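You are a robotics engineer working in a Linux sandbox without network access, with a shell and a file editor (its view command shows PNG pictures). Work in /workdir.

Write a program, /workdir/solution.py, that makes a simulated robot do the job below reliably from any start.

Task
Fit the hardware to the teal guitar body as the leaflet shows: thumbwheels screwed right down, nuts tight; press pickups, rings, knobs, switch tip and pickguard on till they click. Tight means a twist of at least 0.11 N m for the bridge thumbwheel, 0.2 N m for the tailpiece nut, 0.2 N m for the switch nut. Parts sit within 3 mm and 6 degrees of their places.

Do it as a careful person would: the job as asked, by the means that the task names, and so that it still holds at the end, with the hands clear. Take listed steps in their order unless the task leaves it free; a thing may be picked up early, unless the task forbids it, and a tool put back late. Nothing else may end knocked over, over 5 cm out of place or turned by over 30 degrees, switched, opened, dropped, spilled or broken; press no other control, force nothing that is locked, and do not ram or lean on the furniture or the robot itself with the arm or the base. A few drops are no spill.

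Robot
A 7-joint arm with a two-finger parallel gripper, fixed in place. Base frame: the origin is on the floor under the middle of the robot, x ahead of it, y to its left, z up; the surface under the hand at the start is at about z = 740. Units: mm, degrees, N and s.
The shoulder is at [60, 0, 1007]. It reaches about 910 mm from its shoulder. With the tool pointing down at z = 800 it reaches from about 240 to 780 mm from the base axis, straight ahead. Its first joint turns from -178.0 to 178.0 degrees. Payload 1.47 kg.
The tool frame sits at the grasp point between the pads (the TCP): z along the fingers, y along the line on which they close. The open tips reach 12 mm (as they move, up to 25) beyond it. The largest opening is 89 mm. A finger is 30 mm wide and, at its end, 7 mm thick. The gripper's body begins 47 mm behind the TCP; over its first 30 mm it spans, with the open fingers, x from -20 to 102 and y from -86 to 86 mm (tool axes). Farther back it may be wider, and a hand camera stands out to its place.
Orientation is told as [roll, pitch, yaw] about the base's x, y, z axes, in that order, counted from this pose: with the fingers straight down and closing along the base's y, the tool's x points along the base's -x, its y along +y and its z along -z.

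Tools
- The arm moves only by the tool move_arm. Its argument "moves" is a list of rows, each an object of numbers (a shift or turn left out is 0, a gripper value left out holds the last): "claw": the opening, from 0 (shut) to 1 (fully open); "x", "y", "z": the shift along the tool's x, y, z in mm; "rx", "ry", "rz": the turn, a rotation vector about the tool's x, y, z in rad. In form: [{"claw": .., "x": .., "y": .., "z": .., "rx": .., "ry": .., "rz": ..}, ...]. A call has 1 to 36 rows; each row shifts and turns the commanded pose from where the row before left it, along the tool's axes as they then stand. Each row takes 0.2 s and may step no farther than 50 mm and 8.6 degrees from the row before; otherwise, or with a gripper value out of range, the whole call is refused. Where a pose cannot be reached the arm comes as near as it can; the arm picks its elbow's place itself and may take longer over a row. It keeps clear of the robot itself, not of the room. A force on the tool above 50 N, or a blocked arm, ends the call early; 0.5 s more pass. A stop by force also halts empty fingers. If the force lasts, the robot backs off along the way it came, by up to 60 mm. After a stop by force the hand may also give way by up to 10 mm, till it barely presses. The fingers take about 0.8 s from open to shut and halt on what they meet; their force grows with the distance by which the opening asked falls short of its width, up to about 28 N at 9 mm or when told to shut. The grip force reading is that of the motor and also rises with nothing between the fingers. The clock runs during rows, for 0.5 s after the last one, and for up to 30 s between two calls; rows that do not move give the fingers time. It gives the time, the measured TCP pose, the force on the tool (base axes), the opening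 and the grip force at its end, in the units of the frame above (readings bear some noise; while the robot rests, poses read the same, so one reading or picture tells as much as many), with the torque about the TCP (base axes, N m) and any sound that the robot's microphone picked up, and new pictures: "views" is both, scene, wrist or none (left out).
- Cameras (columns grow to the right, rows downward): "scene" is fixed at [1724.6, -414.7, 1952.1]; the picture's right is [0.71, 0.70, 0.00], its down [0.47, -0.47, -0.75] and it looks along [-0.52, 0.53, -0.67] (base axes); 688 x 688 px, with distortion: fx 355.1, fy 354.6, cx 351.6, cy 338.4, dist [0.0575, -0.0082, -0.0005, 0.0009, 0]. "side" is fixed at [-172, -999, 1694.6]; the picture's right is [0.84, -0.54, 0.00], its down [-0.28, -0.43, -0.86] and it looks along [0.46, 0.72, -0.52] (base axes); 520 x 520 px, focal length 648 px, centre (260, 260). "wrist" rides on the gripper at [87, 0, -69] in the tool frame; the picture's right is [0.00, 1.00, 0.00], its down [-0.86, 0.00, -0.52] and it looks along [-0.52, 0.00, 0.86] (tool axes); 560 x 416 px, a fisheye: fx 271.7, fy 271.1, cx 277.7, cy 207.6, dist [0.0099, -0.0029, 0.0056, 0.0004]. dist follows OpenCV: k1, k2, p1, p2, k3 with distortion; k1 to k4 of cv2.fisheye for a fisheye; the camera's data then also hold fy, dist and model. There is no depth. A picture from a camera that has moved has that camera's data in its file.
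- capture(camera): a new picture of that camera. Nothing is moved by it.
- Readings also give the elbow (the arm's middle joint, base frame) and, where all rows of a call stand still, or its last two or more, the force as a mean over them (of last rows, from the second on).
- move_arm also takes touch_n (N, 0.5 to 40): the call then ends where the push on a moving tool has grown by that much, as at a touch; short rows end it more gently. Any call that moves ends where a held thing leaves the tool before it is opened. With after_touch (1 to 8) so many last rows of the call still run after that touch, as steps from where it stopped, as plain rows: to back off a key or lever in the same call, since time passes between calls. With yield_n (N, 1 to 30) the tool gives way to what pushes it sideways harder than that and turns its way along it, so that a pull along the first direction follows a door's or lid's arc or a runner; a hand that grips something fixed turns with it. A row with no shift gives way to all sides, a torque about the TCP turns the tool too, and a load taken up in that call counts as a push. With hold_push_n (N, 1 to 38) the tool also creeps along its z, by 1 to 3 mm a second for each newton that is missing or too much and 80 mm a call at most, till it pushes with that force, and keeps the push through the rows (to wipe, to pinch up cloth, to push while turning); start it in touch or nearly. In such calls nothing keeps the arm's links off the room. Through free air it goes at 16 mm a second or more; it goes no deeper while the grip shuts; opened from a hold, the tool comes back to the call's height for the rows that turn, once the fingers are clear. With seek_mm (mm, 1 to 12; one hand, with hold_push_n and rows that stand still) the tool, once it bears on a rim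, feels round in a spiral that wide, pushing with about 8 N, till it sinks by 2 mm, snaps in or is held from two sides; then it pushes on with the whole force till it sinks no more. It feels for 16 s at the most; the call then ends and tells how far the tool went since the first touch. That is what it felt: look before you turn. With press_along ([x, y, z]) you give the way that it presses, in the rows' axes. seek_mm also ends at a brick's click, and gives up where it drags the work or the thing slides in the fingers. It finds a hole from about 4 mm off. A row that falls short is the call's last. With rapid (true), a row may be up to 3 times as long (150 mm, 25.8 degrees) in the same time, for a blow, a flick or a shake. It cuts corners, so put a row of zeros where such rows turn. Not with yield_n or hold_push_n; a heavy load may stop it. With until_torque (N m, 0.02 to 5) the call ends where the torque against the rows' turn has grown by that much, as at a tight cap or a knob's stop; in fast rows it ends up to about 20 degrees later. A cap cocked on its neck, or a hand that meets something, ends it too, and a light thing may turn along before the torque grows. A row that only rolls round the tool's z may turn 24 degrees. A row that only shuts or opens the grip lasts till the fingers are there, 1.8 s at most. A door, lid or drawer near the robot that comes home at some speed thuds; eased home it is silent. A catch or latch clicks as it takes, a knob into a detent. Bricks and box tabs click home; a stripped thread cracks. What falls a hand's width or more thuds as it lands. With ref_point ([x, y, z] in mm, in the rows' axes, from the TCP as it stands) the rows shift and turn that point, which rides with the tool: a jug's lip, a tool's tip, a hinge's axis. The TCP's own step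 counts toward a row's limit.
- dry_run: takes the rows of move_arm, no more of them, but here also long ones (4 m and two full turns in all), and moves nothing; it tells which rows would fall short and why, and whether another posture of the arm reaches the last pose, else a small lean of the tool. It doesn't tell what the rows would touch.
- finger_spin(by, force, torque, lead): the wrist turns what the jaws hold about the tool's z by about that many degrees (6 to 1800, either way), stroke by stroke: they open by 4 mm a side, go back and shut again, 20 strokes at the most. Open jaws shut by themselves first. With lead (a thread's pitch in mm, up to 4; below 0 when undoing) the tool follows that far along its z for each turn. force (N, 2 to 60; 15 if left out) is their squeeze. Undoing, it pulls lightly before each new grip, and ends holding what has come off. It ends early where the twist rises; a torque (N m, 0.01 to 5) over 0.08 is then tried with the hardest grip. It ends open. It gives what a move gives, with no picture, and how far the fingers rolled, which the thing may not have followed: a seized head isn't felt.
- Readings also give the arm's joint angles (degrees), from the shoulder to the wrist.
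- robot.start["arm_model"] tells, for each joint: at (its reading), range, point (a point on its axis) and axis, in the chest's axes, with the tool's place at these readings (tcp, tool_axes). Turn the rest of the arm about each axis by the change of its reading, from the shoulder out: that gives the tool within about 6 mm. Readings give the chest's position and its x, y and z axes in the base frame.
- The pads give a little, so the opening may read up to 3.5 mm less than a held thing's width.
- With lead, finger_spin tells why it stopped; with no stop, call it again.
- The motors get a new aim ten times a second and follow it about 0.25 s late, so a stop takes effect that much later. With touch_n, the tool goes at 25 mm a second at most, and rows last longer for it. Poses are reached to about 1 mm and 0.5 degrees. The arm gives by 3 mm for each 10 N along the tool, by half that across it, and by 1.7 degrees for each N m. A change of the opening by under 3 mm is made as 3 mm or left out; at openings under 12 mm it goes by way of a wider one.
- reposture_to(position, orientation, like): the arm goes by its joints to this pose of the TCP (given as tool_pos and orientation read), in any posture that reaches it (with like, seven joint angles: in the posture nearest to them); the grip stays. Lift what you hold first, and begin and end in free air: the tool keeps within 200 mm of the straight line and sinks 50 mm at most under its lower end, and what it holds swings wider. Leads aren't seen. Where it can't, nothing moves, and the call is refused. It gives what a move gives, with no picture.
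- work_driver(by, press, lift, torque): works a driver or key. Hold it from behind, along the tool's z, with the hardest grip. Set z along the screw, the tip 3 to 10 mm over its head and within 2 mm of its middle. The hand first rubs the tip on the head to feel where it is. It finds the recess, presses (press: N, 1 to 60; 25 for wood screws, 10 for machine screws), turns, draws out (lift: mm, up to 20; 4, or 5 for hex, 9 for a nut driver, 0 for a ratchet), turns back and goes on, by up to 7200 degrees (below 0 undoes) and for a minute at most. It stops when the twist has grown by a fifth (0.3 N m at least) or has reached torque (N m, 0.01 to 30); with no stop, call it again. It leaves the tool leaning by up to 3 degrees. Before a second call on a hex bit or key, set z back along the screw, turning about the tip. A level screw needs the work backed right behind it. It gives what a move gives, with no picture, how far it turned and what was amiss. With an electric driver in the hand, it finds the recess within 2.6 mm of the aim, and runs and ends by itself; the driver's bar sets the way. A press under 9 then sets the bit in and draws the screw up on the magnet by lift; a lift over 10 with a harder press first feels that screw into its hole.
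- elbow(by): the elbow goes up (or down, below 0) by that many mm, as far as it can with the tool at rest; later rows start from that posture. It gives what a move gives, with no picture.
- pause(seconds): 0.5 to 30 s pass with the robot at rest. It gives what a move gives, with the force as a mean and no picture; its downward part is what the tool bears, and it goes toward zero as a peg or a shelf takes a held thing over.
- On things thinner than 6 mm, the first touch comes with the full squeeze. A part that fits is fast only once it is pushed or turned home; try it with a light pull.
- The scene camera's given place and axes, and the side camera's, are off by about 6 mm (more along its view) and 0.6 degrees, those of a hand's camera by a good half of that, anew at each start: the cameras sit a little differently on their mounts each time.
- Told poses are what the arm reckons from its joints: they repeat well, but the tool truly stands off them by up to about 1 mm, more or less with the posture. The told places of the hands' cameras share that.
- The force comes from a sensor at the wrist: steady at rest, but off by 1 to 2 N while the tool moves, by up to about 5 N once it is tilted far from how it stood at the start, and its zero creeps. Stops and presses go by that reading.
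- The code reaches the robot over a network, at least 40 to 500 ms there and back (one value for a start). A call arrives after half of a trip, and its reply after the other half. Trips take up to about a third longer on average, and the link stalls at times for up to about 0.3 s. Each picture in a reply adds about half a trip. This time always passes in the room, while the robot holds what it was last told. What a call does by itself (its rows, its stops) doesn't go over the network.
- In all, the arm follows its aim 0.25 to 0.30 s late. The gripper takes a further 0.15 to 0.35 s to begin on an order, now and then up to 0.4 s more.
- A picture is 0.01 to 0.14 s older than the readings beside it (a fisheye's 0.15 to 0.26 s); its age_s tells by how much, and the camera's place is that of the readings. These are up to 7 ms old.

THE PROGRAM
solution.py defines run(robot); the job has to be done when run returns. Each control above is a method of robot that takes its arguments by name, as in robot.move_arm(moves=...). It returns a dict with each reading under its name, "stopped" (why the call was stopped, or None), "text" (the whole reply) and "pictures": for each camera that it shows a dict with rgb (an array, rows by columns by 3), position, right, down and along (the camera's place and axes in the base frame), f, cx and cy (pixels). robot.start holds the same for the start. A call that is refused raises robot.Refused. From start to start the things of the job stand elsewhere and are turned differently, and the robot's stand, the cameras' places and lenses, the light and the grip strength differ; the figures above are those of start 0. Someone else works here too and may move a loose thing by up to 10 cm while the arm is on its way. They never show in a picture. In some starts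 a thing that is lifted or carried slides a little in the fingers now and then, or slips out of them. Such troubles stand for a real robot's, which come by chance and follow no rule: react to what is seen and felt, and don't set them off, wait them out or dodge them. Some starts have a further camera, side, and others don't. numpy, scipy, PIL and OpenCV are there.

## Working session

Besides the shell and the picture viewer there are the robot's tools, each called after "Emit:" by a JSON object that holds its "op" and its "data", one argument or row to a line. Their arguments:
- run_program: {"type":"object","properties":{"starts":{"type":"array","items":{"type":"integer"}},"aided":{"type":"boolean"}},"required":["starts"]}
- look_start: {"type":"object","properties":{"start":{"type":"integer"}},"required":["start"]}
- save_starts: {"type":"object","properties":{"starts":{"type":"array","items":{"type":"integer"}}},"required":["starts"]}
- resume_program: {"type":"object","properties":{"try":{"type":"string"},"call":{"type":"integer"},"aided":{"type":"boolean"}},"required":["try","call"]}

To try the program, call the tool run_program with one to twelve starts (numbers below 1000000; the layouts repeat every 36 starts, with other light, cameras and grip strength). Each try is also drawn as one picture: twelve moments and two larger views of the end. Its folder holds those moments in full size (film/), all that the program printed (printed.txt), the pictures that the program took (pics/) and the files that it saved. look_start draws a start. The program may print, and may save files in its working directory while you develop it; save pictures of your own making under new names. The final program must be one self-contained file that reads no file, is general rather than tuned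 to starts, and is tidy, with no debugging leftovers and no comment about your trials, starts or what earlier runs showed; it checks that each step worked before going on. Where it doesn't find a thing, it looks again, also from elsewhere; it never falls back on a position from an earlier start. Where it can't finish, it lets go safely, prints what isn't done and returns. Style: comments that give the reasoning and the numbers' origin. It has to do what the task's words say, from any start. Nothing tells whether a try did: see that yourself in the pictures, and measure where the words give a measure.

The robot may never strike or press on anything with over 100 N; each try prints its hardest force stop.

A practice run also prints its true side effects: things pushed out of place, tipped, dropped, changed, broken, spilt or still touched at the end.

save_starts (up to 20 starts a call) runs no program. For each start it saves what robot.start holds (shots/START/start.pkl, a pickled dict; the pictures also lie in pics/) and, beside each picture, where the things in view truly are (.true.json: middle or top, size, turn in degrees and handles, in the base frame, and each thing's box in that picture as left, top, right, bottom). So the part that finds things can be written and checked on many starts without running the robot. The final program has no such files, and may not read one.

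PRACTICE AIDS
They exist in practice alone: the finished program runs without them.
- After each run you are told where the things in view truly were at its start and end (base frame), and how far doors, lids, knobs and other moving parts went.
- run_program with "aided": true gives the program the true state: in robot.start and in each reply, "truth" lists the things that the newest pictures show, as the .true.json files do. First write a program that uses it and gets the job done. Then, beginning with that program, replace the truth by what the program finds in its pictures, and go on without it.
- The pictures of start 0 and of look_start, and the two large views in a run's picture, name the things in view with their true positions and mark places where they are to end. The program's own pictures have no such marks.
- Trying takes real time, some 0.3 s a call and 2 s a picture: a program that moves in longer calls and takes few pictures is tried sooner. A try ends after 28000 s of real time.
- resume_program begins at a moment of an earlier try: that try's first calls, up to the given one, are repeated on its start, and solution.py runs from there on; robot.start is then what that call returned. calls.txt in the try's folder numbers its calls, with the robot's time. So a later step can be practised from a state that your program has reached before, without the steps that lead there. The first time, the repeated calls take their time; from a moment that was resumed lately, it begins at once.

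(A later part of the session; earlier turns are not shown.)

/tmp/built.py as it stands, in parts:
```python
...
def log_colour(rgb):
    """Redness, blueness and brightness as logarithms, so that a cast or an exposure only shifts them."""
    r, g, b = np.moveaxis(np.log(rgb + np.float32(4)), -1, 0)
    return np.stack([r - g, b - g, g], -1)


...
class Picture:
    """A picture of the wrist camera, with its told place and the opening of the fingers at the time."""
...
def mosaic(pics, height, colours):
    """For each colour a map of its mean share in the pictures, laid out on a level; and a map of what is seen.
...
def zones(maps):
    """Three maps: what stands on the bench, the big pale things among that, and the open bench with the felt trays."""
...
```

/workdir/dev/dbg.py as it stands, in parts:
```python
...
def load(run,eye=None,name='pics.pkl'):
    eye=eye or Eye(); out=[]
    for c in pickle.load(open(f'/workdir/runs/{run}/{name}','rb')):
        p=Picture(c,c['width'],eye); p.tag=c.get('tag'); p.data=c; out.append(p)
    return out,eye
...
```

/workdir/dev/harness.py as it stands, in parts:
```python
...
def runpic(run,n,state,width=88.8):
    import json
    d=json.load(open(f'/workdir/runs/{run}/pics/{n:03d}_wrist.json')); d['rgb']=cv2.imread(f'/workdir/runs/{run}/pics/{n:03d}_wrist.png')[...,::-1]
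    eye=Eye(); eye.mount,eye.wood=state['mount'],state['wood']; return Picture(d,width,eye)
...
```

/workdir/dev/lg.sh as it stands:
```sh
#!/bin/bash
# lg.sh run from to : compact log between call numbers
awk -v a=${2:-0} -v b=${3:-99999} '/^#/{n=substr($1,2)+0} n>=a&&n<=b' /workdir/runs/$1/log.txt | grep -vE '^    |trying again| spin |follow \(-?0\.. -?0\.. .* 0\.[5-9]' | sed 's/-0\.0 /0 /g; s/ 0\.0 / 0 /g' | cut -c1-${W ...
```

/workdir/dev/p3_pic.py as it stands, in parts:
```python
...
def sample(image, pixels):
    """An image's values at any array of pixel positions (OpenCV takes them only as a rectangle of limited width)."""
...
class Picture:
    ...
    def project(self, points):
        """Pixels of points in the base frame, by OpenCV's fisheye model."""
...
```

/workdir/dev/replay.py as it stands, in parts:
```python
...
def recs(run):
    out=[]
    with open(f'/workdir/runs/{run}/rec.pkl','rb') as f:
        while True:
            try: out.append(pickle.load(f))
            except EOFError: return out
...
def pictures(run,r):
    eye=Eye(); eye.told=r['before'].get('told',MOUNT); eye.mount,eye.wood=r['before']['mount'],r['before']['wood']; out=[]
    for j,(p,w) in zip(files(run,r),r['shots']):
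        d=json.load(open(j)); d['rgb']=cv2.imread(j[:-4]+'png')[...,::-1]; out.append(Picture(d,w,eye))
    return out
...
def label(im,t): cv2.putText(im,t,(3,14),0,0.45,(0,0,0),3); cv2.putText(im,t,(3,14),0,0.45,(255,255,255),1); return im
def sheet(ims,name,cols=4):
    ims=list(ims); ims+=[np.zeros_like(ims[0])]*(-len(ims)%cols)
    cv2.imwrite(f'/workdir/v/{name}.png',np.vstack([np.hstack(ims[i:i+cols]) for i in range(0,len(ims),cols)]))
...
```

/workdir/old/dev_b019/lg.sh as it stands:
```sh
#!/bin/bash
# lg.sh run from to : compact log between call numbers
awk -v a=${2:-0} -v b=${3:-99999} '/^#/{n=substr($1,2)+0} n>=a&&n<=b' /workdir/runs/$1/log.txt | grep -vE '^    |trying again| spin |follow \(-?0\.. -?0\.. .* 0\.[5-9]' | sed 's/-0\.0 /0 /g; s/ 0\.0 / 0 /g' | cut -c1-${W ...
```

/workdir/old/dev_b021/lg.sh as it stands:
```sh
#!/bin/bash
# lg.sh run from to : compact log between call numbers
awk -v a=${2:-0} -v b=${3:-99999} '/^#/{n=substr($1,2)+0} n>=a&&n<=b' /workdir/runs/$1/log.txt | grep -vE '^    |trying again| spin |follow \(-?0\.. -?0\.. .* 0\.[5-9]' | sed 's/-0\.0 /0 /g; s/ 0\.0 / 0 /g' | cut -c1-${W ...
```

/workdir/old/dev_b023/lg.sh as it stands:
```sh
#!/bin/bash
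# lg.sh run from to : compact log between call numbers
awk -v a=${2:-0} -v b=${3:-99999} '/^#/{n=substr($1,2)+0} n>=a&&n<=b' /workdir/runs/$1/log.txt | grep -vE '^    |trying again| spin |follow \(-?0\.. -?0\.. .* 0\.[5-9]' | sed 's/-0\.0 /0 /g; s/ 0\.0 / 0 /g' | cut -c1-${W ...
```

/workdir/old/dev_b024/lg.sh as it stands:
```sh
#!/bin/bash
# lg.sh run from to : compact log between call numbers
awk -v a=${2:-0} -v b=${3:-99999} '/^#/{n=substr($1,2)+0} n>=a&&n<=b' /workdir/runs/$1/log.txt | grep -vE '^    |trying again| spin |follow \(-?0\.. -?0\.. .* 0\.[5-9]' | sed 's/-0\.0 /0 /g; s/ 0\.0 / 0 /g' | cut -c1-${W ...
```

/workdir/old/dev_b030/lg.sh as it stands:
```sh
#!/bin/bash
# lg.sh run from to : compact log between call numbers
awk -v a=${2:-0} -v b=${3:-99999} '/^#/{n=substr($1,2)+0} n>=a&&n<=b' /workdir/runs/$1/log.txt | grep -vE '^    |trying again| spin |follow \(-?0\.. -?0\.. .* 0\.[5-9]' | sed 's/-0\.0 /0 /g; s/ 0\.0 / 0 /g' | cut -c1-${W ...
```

View /workdir/v/a.png

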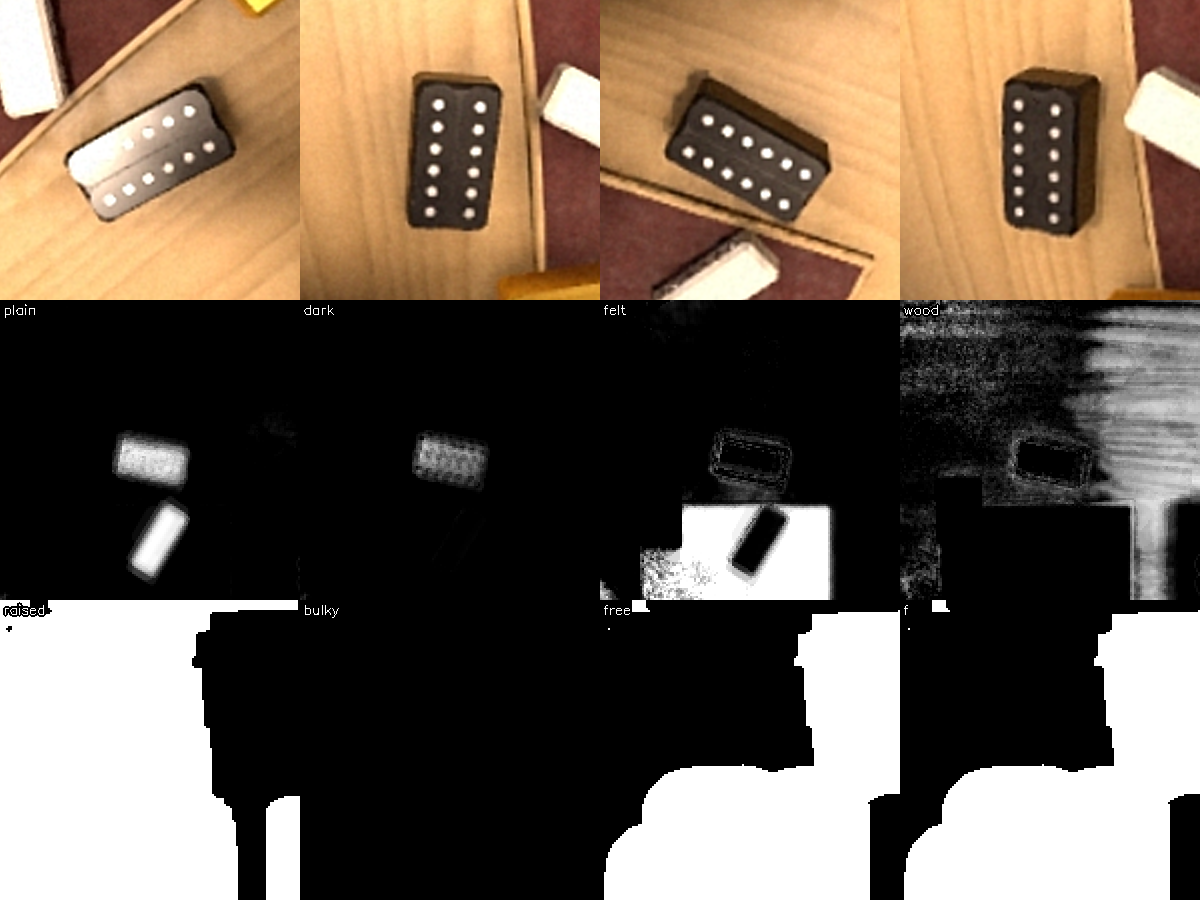

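```bash
cd /workdir/dev; cat > /tmp/a.py <<'E'
from replay import *
run='030_start1007'
rs=[r for r in recs(run) if r['what']=='survey']
r=rs[0]; pics=pictures(run,r)
st=r['before']
p0=runpic(run,1,st) if os.path.exists(f'/workdir/runs/{run}/pics/001_wrist.png') else None
print(sorted(os.listdir(f'/workdir/runs/{run}/pics'))[:8])
ims=[np.ascontiguousarray(p.rgb[...,::-1]) for p in [p0]+pics[0:12:2]+[pics[13]]]
ims=[cv2.resize(i,(336,250)) for i in ims]
maps,_=mosaic(pics,TRAY+4,("wood","felt","cream","teal","plain","dark"))
raised,bulky,free=zones(maps)
def m(a): return cv2.cvtColor(cv2.resize((np.asarray(a,float)*255).astype('uint8'),(336,250)),8)
ims+=[label(m(x),n) for x,n in ((maps['wood'],'wood'),(maps['cream'],'cream'),(raised,'raised'),(free,'free'))]
sheet(ims,'a')
bare = np.dstack([GRID[10:85:3, 195:445:3], np.full((25, 84), BENCH)])
for p in [p0]+pics[6:9]:
    v=sample(p.rgb,p.project(bare)).reshape(-1,3); print(np.percentile(v,[10,50,90],axis=0).tolist(),(v.max(1)>250).mean())
E
python - < /tmp/a.py; sed -n 60,207p p3_pic.py
```

```text
['000_scene.json', '000_scene.png', '000_side.json', '000_side.png', '000_wrist.json', '000_wrist.png', '001_wrist.json', '001_wrist.png']
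[[140.0, 99.0, 58.0], [254.0, 222.0, 139.0], [255.0, 240.0, 156.0]] 0.6919047619047619
[[138.0, 98.0, 56.900000000000006], [244.0, 179.0, 111.0], [255.0, 210.0, 139.0]] 0.4119047619047619
[[139.0, 98.0, 55.0], [237.0, 173.0, 105.0], [255.0, 192.0, 120.0]] 0.2823809523809524
[[166.0, 119.0, 70.0], [251.0, 189.0, 119.0], [255.0, 223.10000000000014, 146.0]] 0.5138095238095238
    flat = pixels.reshape(-1, 2).astype(np.float32)
    count = len(flat)
    out = cv2.remap(image, np.resize(flat, (count // 1024 + 1, 1024, 2)), None, cv2.INTER_LINEAR,
                    borderMode=cv2.BORDER_REPLICATE)
    return out.reshape((-1,) + image.shape[2:])[:count].reshape(pixels.shape[:-1] + image.shape[2:])


class Picture:
    """A picture of the wrist camera, with its told place and the opening of the fingers at the time."""

    def __init__(self, data, width, eye):
        axes = Rotation.from_matrix(np.c_[data["right"], data["down"], data["along"]]).as_matrix()
        self.place = pose(data["position"], axes)
        self.eye, self.width, self.rgb = eye, width, data["rgb"]
        self.focal = np.array([data["f"], data["fy"]])
        self.centre = np.array([data["cx"], data["cy"]])
        self.dist = data["dist"]

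    @property
    def tool(self):
        return self.place @ inv(self.eye.told)

    @property
    def camera(self):
        return self.tool @ self.eye.mount

    def soft(self):
        """The picture with its grain evened out: the root makes the noise alike in dark and bright parts."""
        return cv2.GaussianBlur(np.sqrt(self.rgb.astype(np.float32) + 6), (0, 0), 0.6)

    def tint(self):
        """Log colour against the bench's wood; the lit wood in this very picture sets the exposure."""
        tint = log_colour(self.soft ** 2 - 6) - self.eye.wood
        few = tint[::4, ::4].reshape(-1, 3)
        wood = few[(np.abs(few[:, 0]) < 0.06) & (np.abs(few[:, 1]) < 0.09) & (few[:, 2] > -1), 2]
        return (tint - (0, 0, np.percentile(wood, 70) if len(wood) > 200 else 0)).astype(np.float32)

    def directions(self):
        """Edge direction at each pixel as a complex number of twice the angle; it averages to 0 on clutter."""
        g = cv2.Sobel(self.soft, -1, 1, 0, scale=1 / 8) + 1j * cv2.Sobel(self.soft, -1, 0, 1, scale=1 / 8)
        field = (g * g).sum(2) / ((np.abs(g) ** 2).sum(2) + 0.45 ** 2)   # slopes under 0.45 are mostly noise
        return ndimage.gaussian_filter(field.astype(np.complex64), 1.0)

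    def project(self, points):
        """Pixels of points in the base frame, by OpenCV's fisheye model."""
        q = apply(inv(self.camera), points)
        r = np.maximum(np.hypot(q[..., 0], q[..., 1]), 1e-9)
        t = np.arctan2(r, q[..., 2])
        k, t2 = self.dist, t * t
        bent = t * (1 + t2 * (k[0] + t2 * (k[1] + t2 * (k[2] + t2 * k[3]))))
        return self.centre + self.focal * q[..., :2] * (bent / r)[..., None]

    def clear(self, points, pixels):
        """Whether points show: inside the lens's circle, above the gripper's body (row 360) and not behind a finger."""
        u, v = pixels[..., 0], pixels[..., 1]
        ok = (u > 6) & (u < COLUMNS - 7) & (v > 6) & (v < 360) & (np.hypot(u - 278, v - 208) < 285)
        ok[ok] = ~finger_shape(round(self.width)).hides(apply(inv(self.tool), points[ok]), self.eye.mount[:3, 3], 0.6)
        return ok


# quality: the share of a shape's visible edges that the pictures bear out. Mere clutter gives about 0.25,
# the thing itself 0.5 to 0.8. evidence: the length of edge that is borne out beyond what clutter gives.
Fit = collections.namedtuple("Fit", "T quality evidence")
LIKELY, SURE = 0.42, 0.5


def edge_terms(pic, shape, T, reach, others):
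    """Looks for each visible edge sample of a shape across its direction, up to `reach` pixels away.

    Returns the samples, the pixels that each moves across per mm of x, y and z, how far off its edge is found,
    how clear that edge is, and the sample's weight by its length; or None if no sample shows.
    """
    eye = pic.camera[:3, 3]
    index = shape.seen_from(apply(inv(T), eye))
    points, spans = apply(T, shape.points[index]), shape.spans[index] @ T[:3, :3].T
    pixels = pic.project(points)
    keep = pic.clear(points, pixels)
    for other, where in others:
        keep[keep] = ~other.hides(apply(inv(where), points[keep]), apply(inv(where), eye))
    if not keep.any():
        return None
    points, spans, pixels = points[keep], spans[keep], pixels[keep]
    slope = (pic.project(points[:, None] + 0.1 * np.eye(3)) - pixels[:, None]) / 0.1
    along = np.einsum("ni,nij->nj", spans, slope)
    length = np.linalg.norm(along, axis=1)
    normal = unit(along)[:, ::-1] * (1, -1)
    # A profile across the edge in half pixels, averaged along it against the grain.
    offsets = np.arange(-reach - 1.5, reach + 1.51, 0.5)
    smear = unit(along) * np.clip(length, 2, 6)[:, None]
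    grid = (pixels[:, None, None] + offsets[None, :, None, None] * normal[:, None, None]
            + np.array([-0.4, 0, 0.4])[None, None, :, None] * smear[:, None, None])
    profile = sample(pic.soft, grid).mean(2)
    strength = np.linalg.norm(profile[:, 3:] - profile[:, :-3], axis=2) / 1.5
    offsets = offsets[:-3] + 0.75
    # Of its peaks a strong and near one is taken, and placed between the samples by a parabola.
    mid = strength[:, 1:-1]
    peak = (mid >= strength[:, :-2]) & (mid > strength[:, 2:])
    merit = peak * mid / (mid + 1.0) * np.exp(-0.5 * (offsets[1:-1] / (0.7 * reach)) ** 2)
    best = merit.argmax(1) + 1
    a, b, c = (strength[np.arange(len(best)), best + k] for k in (-1, 0, 1))
    miss = offsets[best] + 0.25 * np.clip((a - c) / np.minimum(a - 2 * b + c, -1e-6), -2, 2)
    clearness = (merit.max(1) > 0) * b * b / (b * b + 0.35 ** 2)
    return points, np.einsum("nij,nj->ni", slope, normal), miss, clearness, np.minimum(length, 5) / 3


def stiffness(sigma, axes=np.eye(3)):
    """Inverse covariance of a pose that is known to sigma: mm along, and degrees about, three axes."""
    both = block_diag(axes, axes)
    return both / np.r_[sigma[:3], np.radians(sigma[3:])] ** 2 @ both.T


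def fit(pics, shape, T, reaches, sigma, axes=np.eye(3), others=(), eye=None):
    """Gauss-Newton fit of a shape's pose to the edges in the pictures, with one round for each reach (pixels).

    The pose is known beforehand to sigma; `others` are (shape, pose) of things that may hide it. With an eye,
    the camera's mount is fitted as well: the robot tells it only to about 4 mm and 0.5 degrees.
    """
    prior, hold = T, stiffness(sigma, axes)
    if eye:
        hold = block_diag(hold, stiffness((4, 4, 4, 0.5, 0.5, 0.5)))
    for reach in reaches:
        terms = []
        for pic in pics:
            edges = edge_terms(pic, shape, T, reach, others)
            if edges:
                points, pull = edges[:2]
                rows = np.c_[pull, np.cross(points - T[:3, 3], pull)]
                if eye:
                    R = pic.tool[:3, :3]
                    rows = np.c_[rows, -pull @ R, -np.cross(points - pic.camera[:3, 3], pull) @ R]
                terms.append((rows, *edges[2:]))
        if not terms:
            return Fit(T, 0.0, 0.0)
        J, miss, clearness, size = map(np.concatenate, zip(*terms))
        back = np.r_[nudge_between(T, prior), nudge_between(eye.mount, MOUNT) if eye else ()]
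        step = np.zeros(J.shape[1])
        for scale in (0.6, 0.45, 0.3, 0.3):
            # Edges that don't agree with the rest count less and less.
            w = clearness * size / (1 + ((miss - J @ step) / (scale * reach)) ** 2) ** 2
            step = np.linalg.solve((J.T * w) @ J + hold, (J.T * w) @ miss + hold @ back)
        T = nudged(T, step[:6])
        if eye:
            eye.mount = nudged(eye.mount, step[6:])
    quality = (clearness * size * np.exp(-0.5 * ((miss - J @ step) / 0.8) ** 2)).sum() / size.sum()
    return Fit(T, quality, (quality - 0.25) * size.sum())
```

View /workdir/v/a.png

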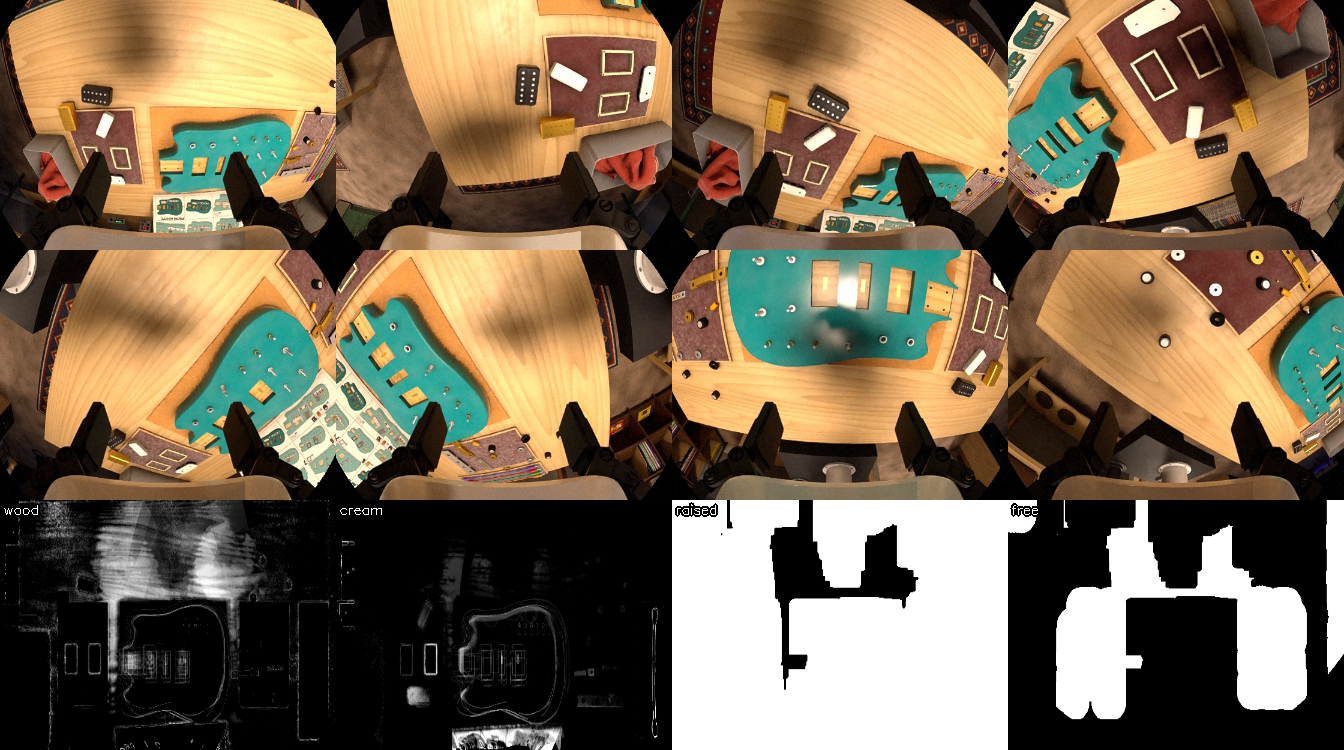

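```bash
cd /workdir/dev; cat > /tmp/a.py <<'E'
from replay import *
bare = np.dstack([GRID[10:85:3, 195:445:3], np.full((25, 84), BENCH)])
rows=[]
for d in sorted(glob.glob('/workdir/shots/*')):
    s=pickle.load(open(d+'/start.pkl','rb')); p=Picture(s['pictures']['wrist'],88.8,Eye())
    v=sample(p.rgb,p.project(bare)).reshape(-1,3); ok=v.max(1)<248
    lc=log_colour(v); top=ok&(v[:,1]>=np.percentile(v[ok,1],50))
    rows.append((int(os.path.basename(d)),1-ok.mean(),*np.median(lc,0),*np.median(lc[ok],0),*np.median(lc[top],0),(v[:,1]>248).mean()))
rows=np.array(rows); rows=rows[np.argsort(-rows[:,1])]
np.set_printoptions(precision=2,suppress=True,linewidth=200)
print(len(rows)); print(rows[:22]); print(rows[-4:]); print(np.percentile(rows,[0,10,50,90,100],axis=0))
E
python - < /tmp/a.py; ls /workdir/runs | sed 's/_.*//' | uniq -c | tail -12
```

```text
116
[[  12.      0.87    0.27   -0.47    5.28    0.31   -0.43    5.15    0.31   -0.43    5.19    0.  ]
 [  31.      0.79    0.32   -0.51    5.24    0.34   -0.54    5.16    0.34   -0.54    5.18    0.  ]
 [1007.      0.7     0.2    -0.45    5.36    0.31   -0.48    4.73    0.29   -0.42    5.06    0.  ]
 [1033.      0.54    0.27   -0.44    5.26    0.3    -0.46    4.93    0.29   -0.43    5.06    0.  ]
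 [1049.      0.5     0.4    -0.47    5.12    0.41   -0.48    4.89    0.4    -0.45    5.03    0.  ]
 [1005.      0.49    0.38   -0.53    5.13    0.4    -0.56    4.93    0.39   -0.53    5.04    0.  ]
 [1078.      0.48    0.36   -0.45    5.16    0.37   -0.47    5.12    0.37   -0.47    5.14    0.  ]
 [1065.      0.45    0.35   -0.48    5.15    0.36   -0.48    4.97    0.36   -0.49    5.12    0.  ]
 [1006.      0.39    0.31   -0.41    5.17    0.31   -0.41    5.07    0.31   -0.41    5.15    0.  ]
 [  25.      0.32    0.34   -0.49    5.16    0.35   -0.49    5.14    0.35   -0.49    5.16    0.  ]
 [  13.      0.27    0.31   -0.49    5.19    0.32   -0.51    5.16    0.31   -0.49    5.2     0.  ]
 [1011.      0.23    0.32   -0.51    5.17    0.32   -0.52    5.15    0.32   -0.51    5.18    0.  ]
 [  28.      0.2     0.3    -0.52    5.19    0.31   -0.52    5.18    0.3    -0.51    5.2     0.  ]
 [1044.      0.17    0.28   -0.46    5.2     0.29   -0.47    5.18    0.28   -0.44    5.21    0.  ]
 [  34.      0.11    0.34   -0.5     5.13    0.34   -0.5     5.12    0.34   -0.5     5.15    0.  ]
 [1016.      0.08    0.31   -0.43    5.16    0.31   -0.43    5.15    0.3    -0.42    5.19    0.  ]
 [1026.      0.05    0.34   -0.47    4.97    0.34   -0.48    4.96    0.33   -0.46    5.08    0.  ]
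 [1029.      0.03    0.32   -0.45    5.04    0.32   -0.45    5.03    0.32   -0.45    5.14    0.  ]
 [1019.      0.03    0.32   -0.43    5.09    0.32   -0.44    5.09    0.33   -0.45    5.13    0.  ]
 [1034.      0.01    0.33   -0.44    5.08    0.33   -0.44    5.08    0.32   -0.43    5.12    0.  ]
 [  33.      0.      0.32   -0.49    5.14    0.32   -0.49    5.14    0.31   -0.47    5.17    0.  ]
 [1059.      0.      0.31   -0.43    5.05    0.31   -0.43    5.05    0.31   -0.42    5.11    0.  ]]
[[ 6.    0.    0.31 -0.45  4.91  0.31 -0.45  4.91  0.31 -0.46  4.97  0.  ]
 [ 7.    0.    0.31 -0.49  4.83  0.31 -0.49  4.83  0.31 -0.48  4.88  0.  ]
 [ 8.    0.    0.26 -0.45  4.71  0.26 -0.45  4.71  0.25 -0.43  4.96  0.  ]
 [ 9.    0.    0.29 -0.42  4.81  0.29 -0.42  4.81  0.28 -0.42  4.9   0.  ]]
[[   0.      0.      0.2    -0.55    4.6     0.22   -0.56    4.6     0.22   -0.54    4.77    0.  ]
 [  11.5     0.      0.27   -0.5     4.79    0.27   -0.5     4.78    0.27   -0.5     4.85    0.  ]
 [1021.5     0.      0.31   -0.47    4.99    0.31   -0.47    4.97    0.3    -0.46    5.04    0.  ]
 [1067.5     0.22    0.34   -0.41    5.16    0.34   -0.41    5.13    0.34   -0.41    5.16    0.  ]
 [1079.      0.87    0.4    -0.38    5.36    0.41   -0.38    5.18    0.4    -0.37    5.21    0.  ]]
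     12 015
      6 016
      1 017
      1 018
      8 019
      1 020
     12 021
      6 022
     12 023
     12 024
     12 029
     12 030
```

```bash
cd /workdir; W=190 dev/lg.sh 030_start1006 620 1150 | grep -v -E 'still|marks|gripped|follow' | head -120
```

```text
#620 t1643 move_arm p=[608.8 -131.0 822.7] F=[-4.0 1.0 24.6] w=0.0 heard: snap
#620 t1643 push [0.2 -0.2 -1.1] [-4.7 1.2 23.1] True
#622 t1647 ===== ring real 3276 cpu 162 MB 298
#631 t1660 close ring (609.8 -330.1 748.1 0.4 0.2 0.1) 0.72 0.89 known 0.72 0.88
#631 t1660 plan ring 2.21 3.16 8 (609.8 -330.1 767.8 -180.0 0 90.1) (607.5 -16.2 804.5 -179.6 -0.1 89.9)
#641 t1685 down 0.77 2.48 [0.9 0.1 -0.0]
#645 t1693 reposture_to p=[607.6 -17.3 854.1] F=[0.9 0.3 -0.2] w=53.5 stopped: the held thing left the tool
#645 t1693 TROUBLE the part slipped out of the fingers
#652 t1702 inspect ring (-0.6 -0.1 11.1 0.9 1.2 -0.5) 0.27 0.15
#694 t1766 survey 
#694 t1766 truth ring [603, -33, 800] tilt 19; [612, -420, 752] tilt 0
#703 t1808 close ring (610.1 -420.1 748.4 0.1 0 0.1) 0.73 0.88 known 0.73 0.88
#703 t1808 plan ring 2.27 3.07 8 (610.1 -420.1 768.2 180.0 0 90.1) (607.7 -16.2 804.5 -179.7 0 89.9)
#713 t1827 down 0.87 3.50 [0.8 -0.3 0.4]
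#720 t1840 hand ring (0.1 -0.1 -0.5 0.1 0.2 0.2) 0.74 (0.1 -0.2 -0.6 0.1 0.2 0.2) 0.74 TRUTH [1.9 0.7 -0.9] 0
#726 t1850 touch (2.2 24.7 19.6 -0.2 0 0.2) [1.0 0 0.4]
#727 t1867 move_arm p=[612.6 -15.0 822.3] F=[-2.1 -0.5 7.6] w=82.1 the tool went since the first touch: [0.8, 1.7, -0.6]
#727 t1867 seek (3.6 28.1 18.3 0 0.3 -0.2) [0.7 -0.1 6.0]
#729 t1869 hand ring (-0.1 -0.4 -0.6 -0.4 0.1 -0.3) 0.24 (1.5 -2.1 2.1 -2.5 0.4 0.9) 0.61 TRUTH [1.7 0.6 5.0] 4
#735 t1879 touch (-0.8 26.4 21.5 0 0.6 0.1) [0.7 0.1 1.1]
#736 t1897 move_arm p=[609.5 -16.6 822.7] F=[0.4 0.8 5.1] w=82.1 the tool went since the first touch: [2.8, -0.6, -0.4]
#736 t1897 seek (2.0 25.4 20.7 0.2 0.8 -1.3) [0.4 -0.4 6.0]
#738 t1898 hand ring (0.3 -0.3 0.5 -0.3 -0.1 -0.6) 0.65 (0.3 -0.2 0.5 -0.3 -0.1 -0.6) 0.65 TRUTH [-0.2 2.2 3.7] 1
#744 t1908 touch (-0.6 23.8 21.5 -0.3 -0.4 0.0) [0.6 -0.3 0.8]
#745 t1926 move_arm p=[606.3 -17.1 822.5] F=[0.2 -0.4 4.8] w=82.1 the tool went since the first touch: [-0.6, -0.4, -0.3]
#745 t1926 seek (-0.8 24.4 21.0 -0.2 -0.4 -0.6) [-0.2 -0.3 6.0]
#746 t1927 TROUBLE the ring doesn't go on
#762 t1958 close ring (609.8 -420.3 748.0 0.2 0 0.9) 0.75 0.87 known 0.75 0.87
#762 t1958 plan ring 2.27 3.07 8 (609.8 -420.3 767.9 -180.0 0 90.9) (608.6 -17.1 804.6 -179.6 0.1 89.7)
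#770 t1978 down 0.48 3.10 [0.7 -0.3 0.3]
#774 t1986 reposture_to p=[609.7 -18.4 855.3] F=[0.7 -0.4 -0.1] w=51.1 stopped: the held thing left the tool
#774 t1986 TROUBLE the part slipped out of the fingers
#781 t1995 inspect ring (0.5 0 1.6 -4.9 -0.7 -2.0) 0.34 0.24
#823 t2056 survey 
#823 t2056 truth ring [598, -34, 800] tilt 18; [611, -6, 805] tilt 36
#830 t2097 close ring (596.4 -32.6 796.8 16.7 -6.6 4.0) 0.67 0.63 known 0.67 0.63
#830 t2097 plan ring 3.84 4.34 4 (596.7 -58.4 810.6 171.8 -36.5 98.9) (346.0 -20.7 759.8 180.0 -20.0 90.0)
#841 t2119 down 0.14 5.72 [0.2 0 -0.6]
#860 t2152 close ring (611.7 -5.4 796.3 24.3 -5.3 174.3) 0.21 0.00 known 0.21 0.00
#860 t2152   MISMATCH [363, 21, 765] tilt 90 None
#867 t2162 close ring (345.7 0.2 743.9 5.1 -1.1 -0.6) 0.57 0.71 known 0.57 0.70
#867 t2162 plan ring 0.95 6.50 8 (345.2 -2.0 768.2 -174.7 -1.3 -0.5) (348.0 136.0 763.6 180.0 0 0.0)
#873 t2176 TROUBLE the hand met something on its way down
#917 t2242 survey 
#917 t2242 truth ring [347, 0, 748] tilt 5; [363, 22, 765] tilt 90
#925 t2284 close ring (345.6 0.7 744.0 5.3 -0.7 -0.4) 0.55 0.69 known 0.56 0.69
#925 t2284 plan ring 1.15 6.50 8 (345.4 -0.8 760.3 179.1 -5.4 89.7) (368.0 -216.0 755.4 180.0 0 90.0)
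#931 t2301 TROUBLE the hand met something on its way down
#975 t2366 survey 
#975 t2366 truth ring [347, 1, 748] tilt 5; [362, 22, 765] tilt 90
#983 t2403 close ring (344.8 0.9 743.9 5.4 -1.3 -0.6) 0.57 0.67 known 0.57 0.67
#983 t2403 plan ring 7.19 4.16 8 (344.5 27.4 769.0 -177.8 -54.6 -92.4) (333.6 168.9 761.5 180.0 -60.0 -60.0)
#995 t2427 down 1.32 4.95 [1.3 -0.5 0.4]
#1014 t2460 close ring (348.2 143.5 743.7 4.6 -1.9 29.1) 0.57 0.56 known 0.57 0.56
#1014 t2460 plan ring 0.95 6.50 8 (348.4 141.4 768.2 -175.4 -1.9 29.1) (346.0 -148.0 763.6 180.0 0 0.0)
#1020 t2474 TROUBLE the hand met something on its way down
#1064 t2537 survey 
#1064 t2537 truth ring [350, 144, 748] tilt 5; [353, 170, 765] tilt 90
#1072 t2576 close ring (348.1 144.1 743.6 5.4 -1.7 29.2) 0.58 0.59 known 0.58 0.59
#1072 t2576 plan ring 1.15 6.50 8 (348.5 142.6 759.9 178.4 -5.3 119.4) (346.0 -148.0 755.4 180.0 0 90.0)
#1077 t2591 TROUBLE the hand met something on its way down
#1121 t2658 survey 
#1121 t2658 truth ring [349, 144, 748] tilt 5; [352, 170, 765] tilt 90
#1129 t2697 close ring (347.9 144.1 743.7 5.4 -1.9 29.0) 0.59 0.60 known 0.58 0.60
#1129 t2697 plan ring 7.72 4.83 8 (334.0 167.5 768.1 -176.3 -59.5 -64.2) (344.0 -177.3 760.7 180.0 -65.0 90.0)
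#1139 t2717 down 0.32 4.71 [1.4 0.1 0.1]
```

```bash
cd /workdir/dev; cat > /tmp/a.py <<'E'
import glob,re,collections
P=[]
for f in sorted(glob.glob('/workdir/runs/02[1349]_*/log.txt')+glob.glob('/workdir/runs/030_*/log.txt')+glob.glob('/workdir/runs/01[569]_*/log.txt')):
    cur=None; kind=None; prev=''
    for l in open(f):
        w=l.split()
        if len(w)<3 or not l.startswith('#'): continue
        if w[2]=='plan': kind=re.match(r'([a-z ]+) ',' '.join(w[3:])).group(1)
        if w[2]=='down': bite=float(w[4])
        if w[2]=='gripped':
            cur=dict(run=f.split('/')[-2],kind=kind,bite=bite,w=float(w[3]),t=int(w[1][1:]),n=w[0],slip=None); P.append(cur)
        if 'TROUBLE' in l and 'slipped' in l and cur: cur['slip']=(int(w[1][1:])-cur['t'],prev[:90])
        prev=l.strip()
c=collections.defaultdict(lambda:[0,0])
for p in P:
    k=(p['kind'],'shallow' if p['bite']<4 else 'deep', 'wide' if p['w']>60 else ''); c[k][0]+=1; c[k][1]+=bool(p['slip'])
for k in sorted(c): print(k,c[k])
for p in P:
    if p['slip']: print(p['run'],p['kind'],p['bite'],p['w'],p['slip'])
E
python - < /tmp/a.py
```

```text
Traceback (most recent call last):
  File "<stdin>", line 11, in <module>
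NameError: name 'bite' is not defined. Did you mean: 'aiter'?
```

```bash
cd /workdir/dev; cat p6_grasp.py; grep -E '^#(63[2-9]|64[0-6]|77[0-5]) ' ../runs/030_start1006/all.txt | cut -c1-170
```

```text
from p5_arm import *

# ---------------------------------------------------------------- Grasps

SIDES = np.arange(-14, 14.1, 1.0)   # shifts of a grasp along the tool's x that are tried: half a finger's width


def hand_room(T, width, play, points):
    """For each of the SIDES, how far the hand at T must draw back (0 or below) to clear the points.

    The fingers come in `play` mm wider than the width, and shut to it.
    """
    x, y, z = apply(inv(T), points).T
    shut, wide = width / 2, min(width + play, WIDEST) / 2
    y, tip, room = np.abs(y), max(finger_reach(2 * shut), finger_reach(2 * wide)), np.zeros(len(SIDES))
    # Fingertips, their ribs, two pairs of links, the body, and the camera and wrist, each with a margin.
    # Only the open links span the told 172 mm; the body itself is some 105 mm wide.
    flank = max(wide + 44, 60)
    for x0, x1, y0, y1, front in ((-16, 16, shut - 0.5, wide + 8, tip + 1), (-12, 12, shut, wide + 14.5, tip - 15),
                                  (-19, 19, -1, wide + 28, tip - 33), (-23, 23, -1, wide + 44, -25),
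                                  (-24, 106, -1, flank, -42), (-50, 125, -1, flank, -74)):
        near = (y > y0) & (y < y1) & (z < front) & (x > x0 + SIDES[0]) & (x < x1 + SIDES[-1])
        across = x[near] - SIDES[:, None]
        room = np.minimum(room, np.where((across > x0) & (across < x1), z[near] - front, 0).min(1, initial=0))
    return room


def hand_fits(T, width, play, points):
    return hand_room(T, width, play, points)[len(SIDES) // 2] == 0


class Grasp:
    """A way to hold a part: the tool's pose G in the part's frame, and points on the two faces that the pads may take."""

    def __init__(self, G, width, faces, handicap=0.0, play=0.0):
        self.G, self.width, self.faces, self.handicap, self.play = G, width, faces, handicap, play

    def room(self, P, points, play):
        """The hand's room with the part at P."""
        return hand_room(P @ self.G, self.width, play, points)

    def holds(self, sides=0.0, room=0.0):
        """The bite, which is how deep the part reaches in between both pads, and a cost that prefers a deep, central hold."""
        x, _, z = np.moveaxis(apply(inv(self.G), self.faces), -1, 0)
        x, z = x - np.reshape(sides, (-1, 1, 1)), z - np.reshape(room, (-1, 1, 1))
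        depth = np.minimum(finger_reach(self.width) - z, 15 - np.abs(x))
        bite, on = np.maximum(depth.max(2).min(1), 0.01), (depth > 0) + 1e-9
        x_on, z_on = (np.average(a, (1, 2), on) for a in (x, z))
        return bite, 6 / bite + (np.hypot(x_on - x.mean((1, 2)), z_on - z.mean((1, 2))) + 0.5 * np.abs(x_on)) / 20

    @property
    def bite(self):
        return self.holds()[0][0]

    def best(self, room, play):
        """The best of the shifted and drawn back grasps, its bite and its cost."""
        bite, cost = self.holds(SIDES, room)
        k = cost.argmin()
        return Grasp(self.G @ pose((SIDES[k], 0, room[k])), self.width, self.faces, self.handicap, play), bite[k], cost[k]

    def slant(self, *poses):
        """The cost of leaning the hand, with the part at each of the poses; past 77 degrees the wrist would come too low."""
        leans = [np.degrees(np.arccos(np.clip(-P[2, :3] @ self.G[:3, 2], -1, 1))) for P in poses]
        return self.handicap + sum((lean / 40) ** 2 if lean < 77 else np.inf for lean in leans)


def grasps(kind, P, leans):
    """All ways to turn the hand to a part that lies at P, each as deep as is of use.

    The hand may lean about the closing line, and take a long part off its middle. On the thin plates, whose edges
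    are as good as lines, it may also cant about their length; that adds reach.
    """
    up = P[:3, :3].T @ Z
    cants = (0, -5, 5, -10, 10, -13, 13) if kind in STILTS else (0,)
    for rank, (axis, width, low, high) in enumerate(HOLDS[kind]):
        low, high = np.array(low, float), np.array(high, float)
        lines = [np.linspace(a, b, min(int(b - a) + 1, 44 if b - a > 40 else 12)) for a, b in zip(low, high)]
        plane = np.stack(np.meshgrid(*lines), -1).reshape(-1, 3)
        if axis is None:
            level = unit(np.cross(Z, up)) if abs(up[2]) < 0.995 else X
            closings = [turn(Z, a) @ level for a in range(0, 360, 15)]
        else:
            closings = [axis, -axis]
        slides = [s for s in (0, -20, 20, -40, 40, -60, 60) if abs(s) <= high[0] - 10 or s == 0]
        # The closing line has to be roughly level, and the fingers have to come from above.
        for closing in (c for c in closings if abs(c @ up) < 0.6):
            faces = np.array([plane + closing * width / 2, plane - closing * width / 2])
            straight = -Z if abs(closing[2]) < 0.5 else Y
            for lean, cant in itertools.product(leans, cants):
                R = turn(X, cant) @ np.c_[np.cross(closing, straight), closing, straight] @ turn(Y, lean)
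                for slide in slides if R[:, 2] @ up < -0.28 else ():
                    centre = (low + high) / 2 + slide * X
                    near = faces[:, np.abs((plane - centre) @ R[:, 0]) < 15]
                    depth = min(((near - centre) @ R[:, 2]).max() + 2, 14)
                    G = pose(centre + (depth - finger_reach(width)) * R[:, 2], R)
                    yield Grasp(G, width, faces, (abs(cant) + rank) / 5)
#632 t1665 move_arm n=4  p=[610.6 -329.5 849.3] o=[-0.2 0.0 28.9] F=[0.9 0.0 -0.1] w=88.8 
#633 t1667 move_arm n=1  p=[610.8 -329.9 872.0] o=[-0.2 0.0 28.9] F=[0.7 -0.1 -0.4] w=88.8 
#634 t1672 reposture_to n=0  p=[610.8 -331.0 871.0] o=[0.0 -0.1 -89.6] F=[0.9 0.2 0.0] w=88.8 
#635 t1673 move_arm n=2  p=[610.1 -330.4 841.6] o=[-0.1 -0.1 -89.7] F=[1.0 0.0 0.0] w=88.8 
#636 t1677 move_arm n=12 touch_n=4 p=[610.4 -330.3 793.1] o=[0.0 -0.1 -90.2] F=[1.0 -0.1 -0.1] w=88.8 
#638 t1679 move_arm n=3  p=[610.2 -330.5 793.1] o=[0.3 0.3 -89.7] F=[1.0 -0.1 0.2] w=88.8 
#639 t1680 move_arm n=3  p=[610.2 -330.3 792.0] o=[0.0 -0.1 -89.7] F=[0.9 0.1 -0.1] w=88.8 
#640 t1683 move_arm n=3  p=[610.3 -330.3 791.9] o=[0.0 -0.1 -89.7] F=[1.1 0.3 0.1] w=88.8 
#641 t1685 move_arm n=7 touch_n=3.0 p=[609.9 -330.2 768.3] o=[-0.1 0.0 -90.2] F=[0.9 0.1 0.1] w=88.8 
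#642 t1687 move_arm n=4  p=[610.0 -330.3 768.7] o=[-0.1 -0.1 -90.2] F=[1.1 0.0 0.2] w=82.1 
#643 t1689 move_arm n=5 touch_n=8 p=[610.1 -330.0 793.2] o=[-0.1 -0.1 -90.2] F=[0.7 -0.3 -0.1] w=82.1 
#644 t1691 move_arm n=2  p=[609.9 -330.1 853.9] o=[-0.1 -0.1 -90.2] F=[0.9 -0.2 0.0] w=82.1 
#645 t1693 reposture_to n=0  p=[607.6 -17.3 854.1] o=[-0.2 -0.3 -90.3] F=[0.9 0.3 -0.2] w=53.5 the held thing left the tool; the commanded pose is now the 
#646 t1694 reposture_to n=0  p=[608.2 -16.7 884.4] o=[-0.1 -0.2 -61.7] F=[1.1 0.1 0.0] w=0.0 
#770 t1978 move_arm n=8 touch_n=3.0 p=[610.1 -421.1 767.7] o=[0.1 0.1 -89.1] F=[0.7 -0.3 0.2] w=88.8 
#771 t1980 move_arm n=4  p=[610.0 -420.9 768.4] o=[0.1 0.1 -89.1] F=[0.5 -0.1 0.6] w=82.1 
#772 t1982 move_arm n=5 touch_n=8 p=[609.7 -420.9 792.8] o=[0.1 0.1 -89.1] F=[0.8 -0.2 0.1] w=82.1 
#773 t1984 move_arm n=2  p=[609.5 -419.8 853.6] o=[0.0 0.1 -89.1] F=[0.3 -0.5 -0.1] w=82.1 
#774 t1986 reposture_to n=0  p=[609.7 -18.4 855.3] o=[-0.3 0.0 -90.4] F=[0.7 -0.4 -0.1] w=51.1 the held thing left the tool; the commanded pose is now the 
#775 t1988 reposture_to n=0  p=[608.9 -17.1 884.8] o=[0.0 0.0 -61.5] F=[0.8 0.2 0.1] w=0.0 
```

```bash
cd /workdir/dev; cat > /tmp/a.py <<'E'
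import glob,re,collections
P=[]
for f in sorted(glob.glob('/workdir/runs/02[1349]_*/log.txt')+glob.glob('/workdir/runs/030_*/log.txt')+glob.glob('/workdir/runs/019_*/log.txt')):
    cur=None; kind=None; prev=''; bite=-1
    for l in open(f):
        w=l.split()
        if len(w)<3 or not l.startswith('#'): continue
        if w[2]=='plan': kind=re.match(r'([a-z ]+) ',' '.join(w[3:])).group(1)
        if w[2]=='down' and len(w)>4: bite=float(w[4])
        if w[2]=='gripped':
            cur=dict(run=f.split('/')[-2],kind=kind,bite=bite,w=float(w[3]),t=int(w[1][1:]),n=w[0],slip=None); P.append(cur)
        if 'TROUBLE' in l and 'slipped' in l and cur: cur['slip']=(int(w[1][1:])-cur['t'],prev[:110])
        prev=l.strip()
c=collections.defaultdict(lambda:[0,0])
for p in P:
    k=(p['kind'],'shallow' if p['bite']<4 else 'deep', 'wide' if p['w']>60 else ''); c[k][0]+=1; c[k][1]+=bool(p['slip'])
for k in sorted(c): print(k,c[k])
for p in P:
    if p['slip']: print(p['run'][:3],p['run'][9:],p['kind'],p['bite'],p['w'],p['slip'][0],re.sub(r'F=\[.*?\]','',p['slip'][1])[:80])
E
python - < /tmp/a.py
```

```text
Traceback (most recent call last):
  File "<stdin>", line 9, in <module>
ValueError: could not convert string to float: '[6.9]'
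```

```bash
cd /workdir/dev; sed -i "s/bite=float(w\[4\])/bite=float(w[4].strip('[]'))/" /tmp/a.py; python - < /tmp/a.py
```

```text
('bridge', 'deep', '') [72, 3]
('bridge', 'shallow', '') [3, 3]
('bridge pickup', 'deep', '') [77, 4]
('bridge pickup', 'deep', 'wide') [4, 0]
('control plate', 'deep', '') [40, 0]
('control plate', 'shallow', '') [37, 0]
('knob', 'deep', '') [181, 0]
('knob', 'shallow', '') [2, 0]
('middle pickup', 'deep', '') [50, 2]
('middle pickup', 'deep', 'wide') [60, 4]
('neck pickup', 'deep', '') [63, 2]
('neck pickup', 'deep', 'wide') [19, 0]
('pickguard', 'deep', '') [59, 0]
('pickguard', 'shallow', '') [34, 1]
('ring', 'deep', '') [69, 3]
('ring', 'deep', 'wide') [93, 2]
('ring', 'shallow', '') [1, 1]
('ring', 'shallow', 'wide') [3, 2]
('switch nut', 'deep', '') [77, 1]
('switch nut', 'shallow', '') [4, 0]
('switch tip', 'deep', '') [118, 1]
('switch tip', 'shallow', '') [16, 1]
('tailpiece', 'deep', '') [141, 7]
('tailpiece nut', 'deep', '') [149, 4]
('tailpiece nut', 'shallow', '') [9, 0]
('thumbwheel', 'deep', '') [145, 11]
('thumbwheel', 'shallow', '') [5, 0]
019 434 thumbwheel 5.3 22.1 7 #113 t329 reposture_to p=[369.7 24.3 869.8]  w=0.0 heard: thud | stopped: the he
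019 435 tailpiece nut 9.8 24.9 5 #357 t918 reposture_to p=[650.0 369.3 863.7]  w=0.0 heard: thud | stopped: the h
019 439 tailpiece 11.5 20.0 3 #163 t464 move_arm p=[720.0 230.3 862.1]  w=0.0 stopped in row 2: the held thing
019 439 bridge 10.2 14.0 5 #275 t646 reposture_to p=[700.9 234.5 863.6]  w=0.0 stopped: the held thing left
019 439 bridge pickup 12.1 38.0 1 #585 t1429 move_arm p=[474.5 -308.5 802.2]  w=27.6 stopped in row 4: the held th
019 439 ring 7.7 82.0 6 #1066 t2130 reposture_to p=[663.1 -49.1 849.8]  w=62.4 stopped: the held thing l
019 440 thumbwheel 6.2 21.6 6 #73 t150 reposture_to p=[509.4 385.8 863.3]  w=0.0 heard: thud | stopped: the he
019 441 bridge 2.5 14.0 10 #200 t508 move_arm p=[346.8 -2.2 812.7]  w=0.0 stopped in row 12: the held thing
019 441 bridge 9.7 14.0 13 #275 t633 move_arm p=[352.0 -138.7 816.4]  w=0.0 stopped in row 14: the held thi
021 468 switch tip 2.0 8.9 12 #3383 t6235 move_arm p=[380.2 -148.2 823.6]  w=0.0 stopped in row 9: the held th
021 468 pickguard 1.4 40.9 14 #4399 t8084 gripped 40.90
021 469 thumbwheel 6.8 22.1 5 #181 t278 reposture_to p=[461.2 -0.5 877.8]  w=0.0 heard: thud | stopped: the he
021 469 thumbwheel 6.9 21.6 1 #250 t367 move_arm p=[396.0 -39.5 791.3]  w=0.0 stopped in row 4: the held thing
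021 469 tailpiece 9.0 19.9 4 #1830 t2573 reposture_to p=[363.6 18.6 926.9]  w=0.0 stopped: the held thing lef
021 469 bridge pickup 11.0 37.9 5 #2924 t4224 reposture_to p=[439.6 17.9 877.0]  w=12.8 heard: thud | stopped: the
021 469 middle pickup 11.2 18.0 4 #3909 t5876 reposture_to p=[352.3 -74.7 873.2]  w=0.0 stopped: the held thing le
021 470 tailpiece 12.4 19.9 2 #329 t492 move_arm p=[672.9 356.9 799.4]  w=0.0 stopped in row 5: the held thing
021 470 middle pickup 11.4 17.8 7 #974 t1438 reposture_to p=[597.5 -27.2 877.4]  w=0.0 stopped: the held thing lef
021 470 ring 6.9 50.0 6 #1645 t2468 reposture_to p=[436.4 -11.0 879.5]  w=21.7 heard: thud | stopped: th
021 471 neck pickup 11.0 38.1 5 #2671 t4220 reposture_to p=[615.0 -201.7 875.2]  w=25.5 stopped: the held thing 
021 471 switch tip 4.5 11.9 12 #3686 t5952 move_arm p=[398.6 -167.1 833.4]  w=0.0 stopped in row 6: the held th
021 473 middle pickup 10.5 69.9 3 #2146 t3640 move_arm p=[498.9 -275.3 789.5]  w=52.5 stopped in row 5: the held t
021 477 bridge 2.7 14.1 10 #1339 t2054 move_arm p=[351.2 -1.5 806.7]  w=0.0 stopped in row 13: the held thi
021 477 bridge 3.7 12.5 3 #1763 t2663 gripped 12.50
021 478 tailpiece 10.5 19.8 4 #1292 t2293 move_arm p=[354.8 -70.5 872.6]  w=0.0 stopped in row 2: the held thi
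021 478 middle pickup 12.5 70.1 9 #2281 t3976 reposture_to p=[354.5 -31.3 862.6]  w=55.0 heard: thud | stopped: th
021 497 tailpiece 11.1 20.3 9 #548 t818 reposture_to p=[376.0 -74.4 894.6]  w=0.0 heard: thud | stopped: the h
021 497 tailpiece 10.2 20.0 2 #980 t1444 move_arm p=[352.5 223.1 793.5]  w=0.0 stopped in row 3: the held thin
021 497 tailpiece nut 6.8 24.9 4 #1899 t2810 move_arm p=[582.9 525.8 868.7]  w=0.0 stopped in row 2: the held thi
021 497 switch nut 5.2 25.5 6 #4141 t6346 reposture_to p=[407.1 91.9 869.1]  w=0.0 heard: thud | stopped: the 
023 540 tailpiece 12.4 20.1 6 #173 t346 reposture_to p=[400.9 15.9 878.8]  w=0.0 heard: thud | stopped: the he
023 546 bridge pickup 11.7 38.0 4 #288 t420 reposture_to p=[613.3 0.5 872.6]  w=0.0 stopped: the held thing left t
024 552 ring 7.3 81.9 5 #596 t1491 reposture_to p=[612.9 -63.3 850.5]  w=40.0 stopped: the held thing le
024 552 ring 3.96 49.9 6 #667 t1595 reposture_to p=[434.5 -18.1 880.1]  w=15.2 stopped: the held thing le
024 555 thumbwheel 7.9 22.0 20 #261 t415 move_arm p=[621.8 57.6 834.8]  w=0.0 the tool went since the first tou
024 555 thumbwheel 7.53 22.0 2 #330 t518 move_arm p=[611.3 32.3 839.7]  w=0.0 stopped in row 4: the held thing 
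024 555 thumbwheel 7.12 21.6 1 #631 t1375 gripped 21.60
024 555 thumbwheel 7.16 21.6 13 #1241 t2416 gripped 21.60
024 556 ring 7.44 50.0 4 #711 t1916 move_arm p=[425.8 -333.6 857.1]  w=26.6 stopped in row 2: the held th
024 557 thumbwheel 7.61 22.1 4 #72 t147 move_arm p=[484.6 376.8 860.5]  w=0.0 stopped in row 2: the held thing 
024 557 thumbwheel 6.75 21.6 5 #186 t434 reposture_to p=[534.6 318.1 862.3]  w=0.0 stopped: the held thing left
024 562 middle pickup 10.15 69.9 6 #450 t1345 reposture_to p=[288.5 -39.2 874.9]  w=43.1 heard: thud | stopped: the
024 562 middle pickup 9.14 69.9 6 #542 t1494 reposture_to p=[311.3 -58.4 881.0]  w=35.1 heard: thud | stopped: the
030 1006 neck pickup 10.89 37.9 2 #524 t1454 move_arm p=[362.3 -399.4 802.6]  w=27.6 stopped in row 4: the held th
030 1006 ring 2.48 82.1 6 #645 t1693 reposture_to p=[607.6 -17.3 854.1]  w=53.5 stopped: the held thing le
030 1006 ring 3.1 82.1 6 #774 t1986 reposture_to p=[609.7 -18.4 855.3]  w=51.1 stopped: the held thing le
030 1034 tailpiece nut 7.67 24.8 4 #310 t837 move_arm p=[508.7 475.2 866.7]  w=0.0 stopped in row 2: the held thing
030 1035 thumbwheel 7.0 21.6 5 #73 t140 reposture_to p=[576.5 48.4 860.8]  w=0.0 stopped: the held thing left t
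030 1035 bridge 9.87 14.1 4 #642 t1580 move_arm p=[627.9 360.6 861.9]  w=0.0 stopped in row 2: the held thin
030 1035 bridge pickup 11.74 38.1 9 #868 t2241 move_arm p=[613.1 0.4 841.6]  w=0.0 stopped in row 6: the held thing 
030 1039 tailpiece nut 10.29 25.0 3 #397 t960 move_arm p=[586.7 507.4 863.4]  w=0.0 heard: thud | stopped in row 2: 
030 1039 ring 7.98 49.9 5 #820 t1789 reposture_to p=[624.6 -269.3 858.2]  w=27.7 stopped: the held thing l
```

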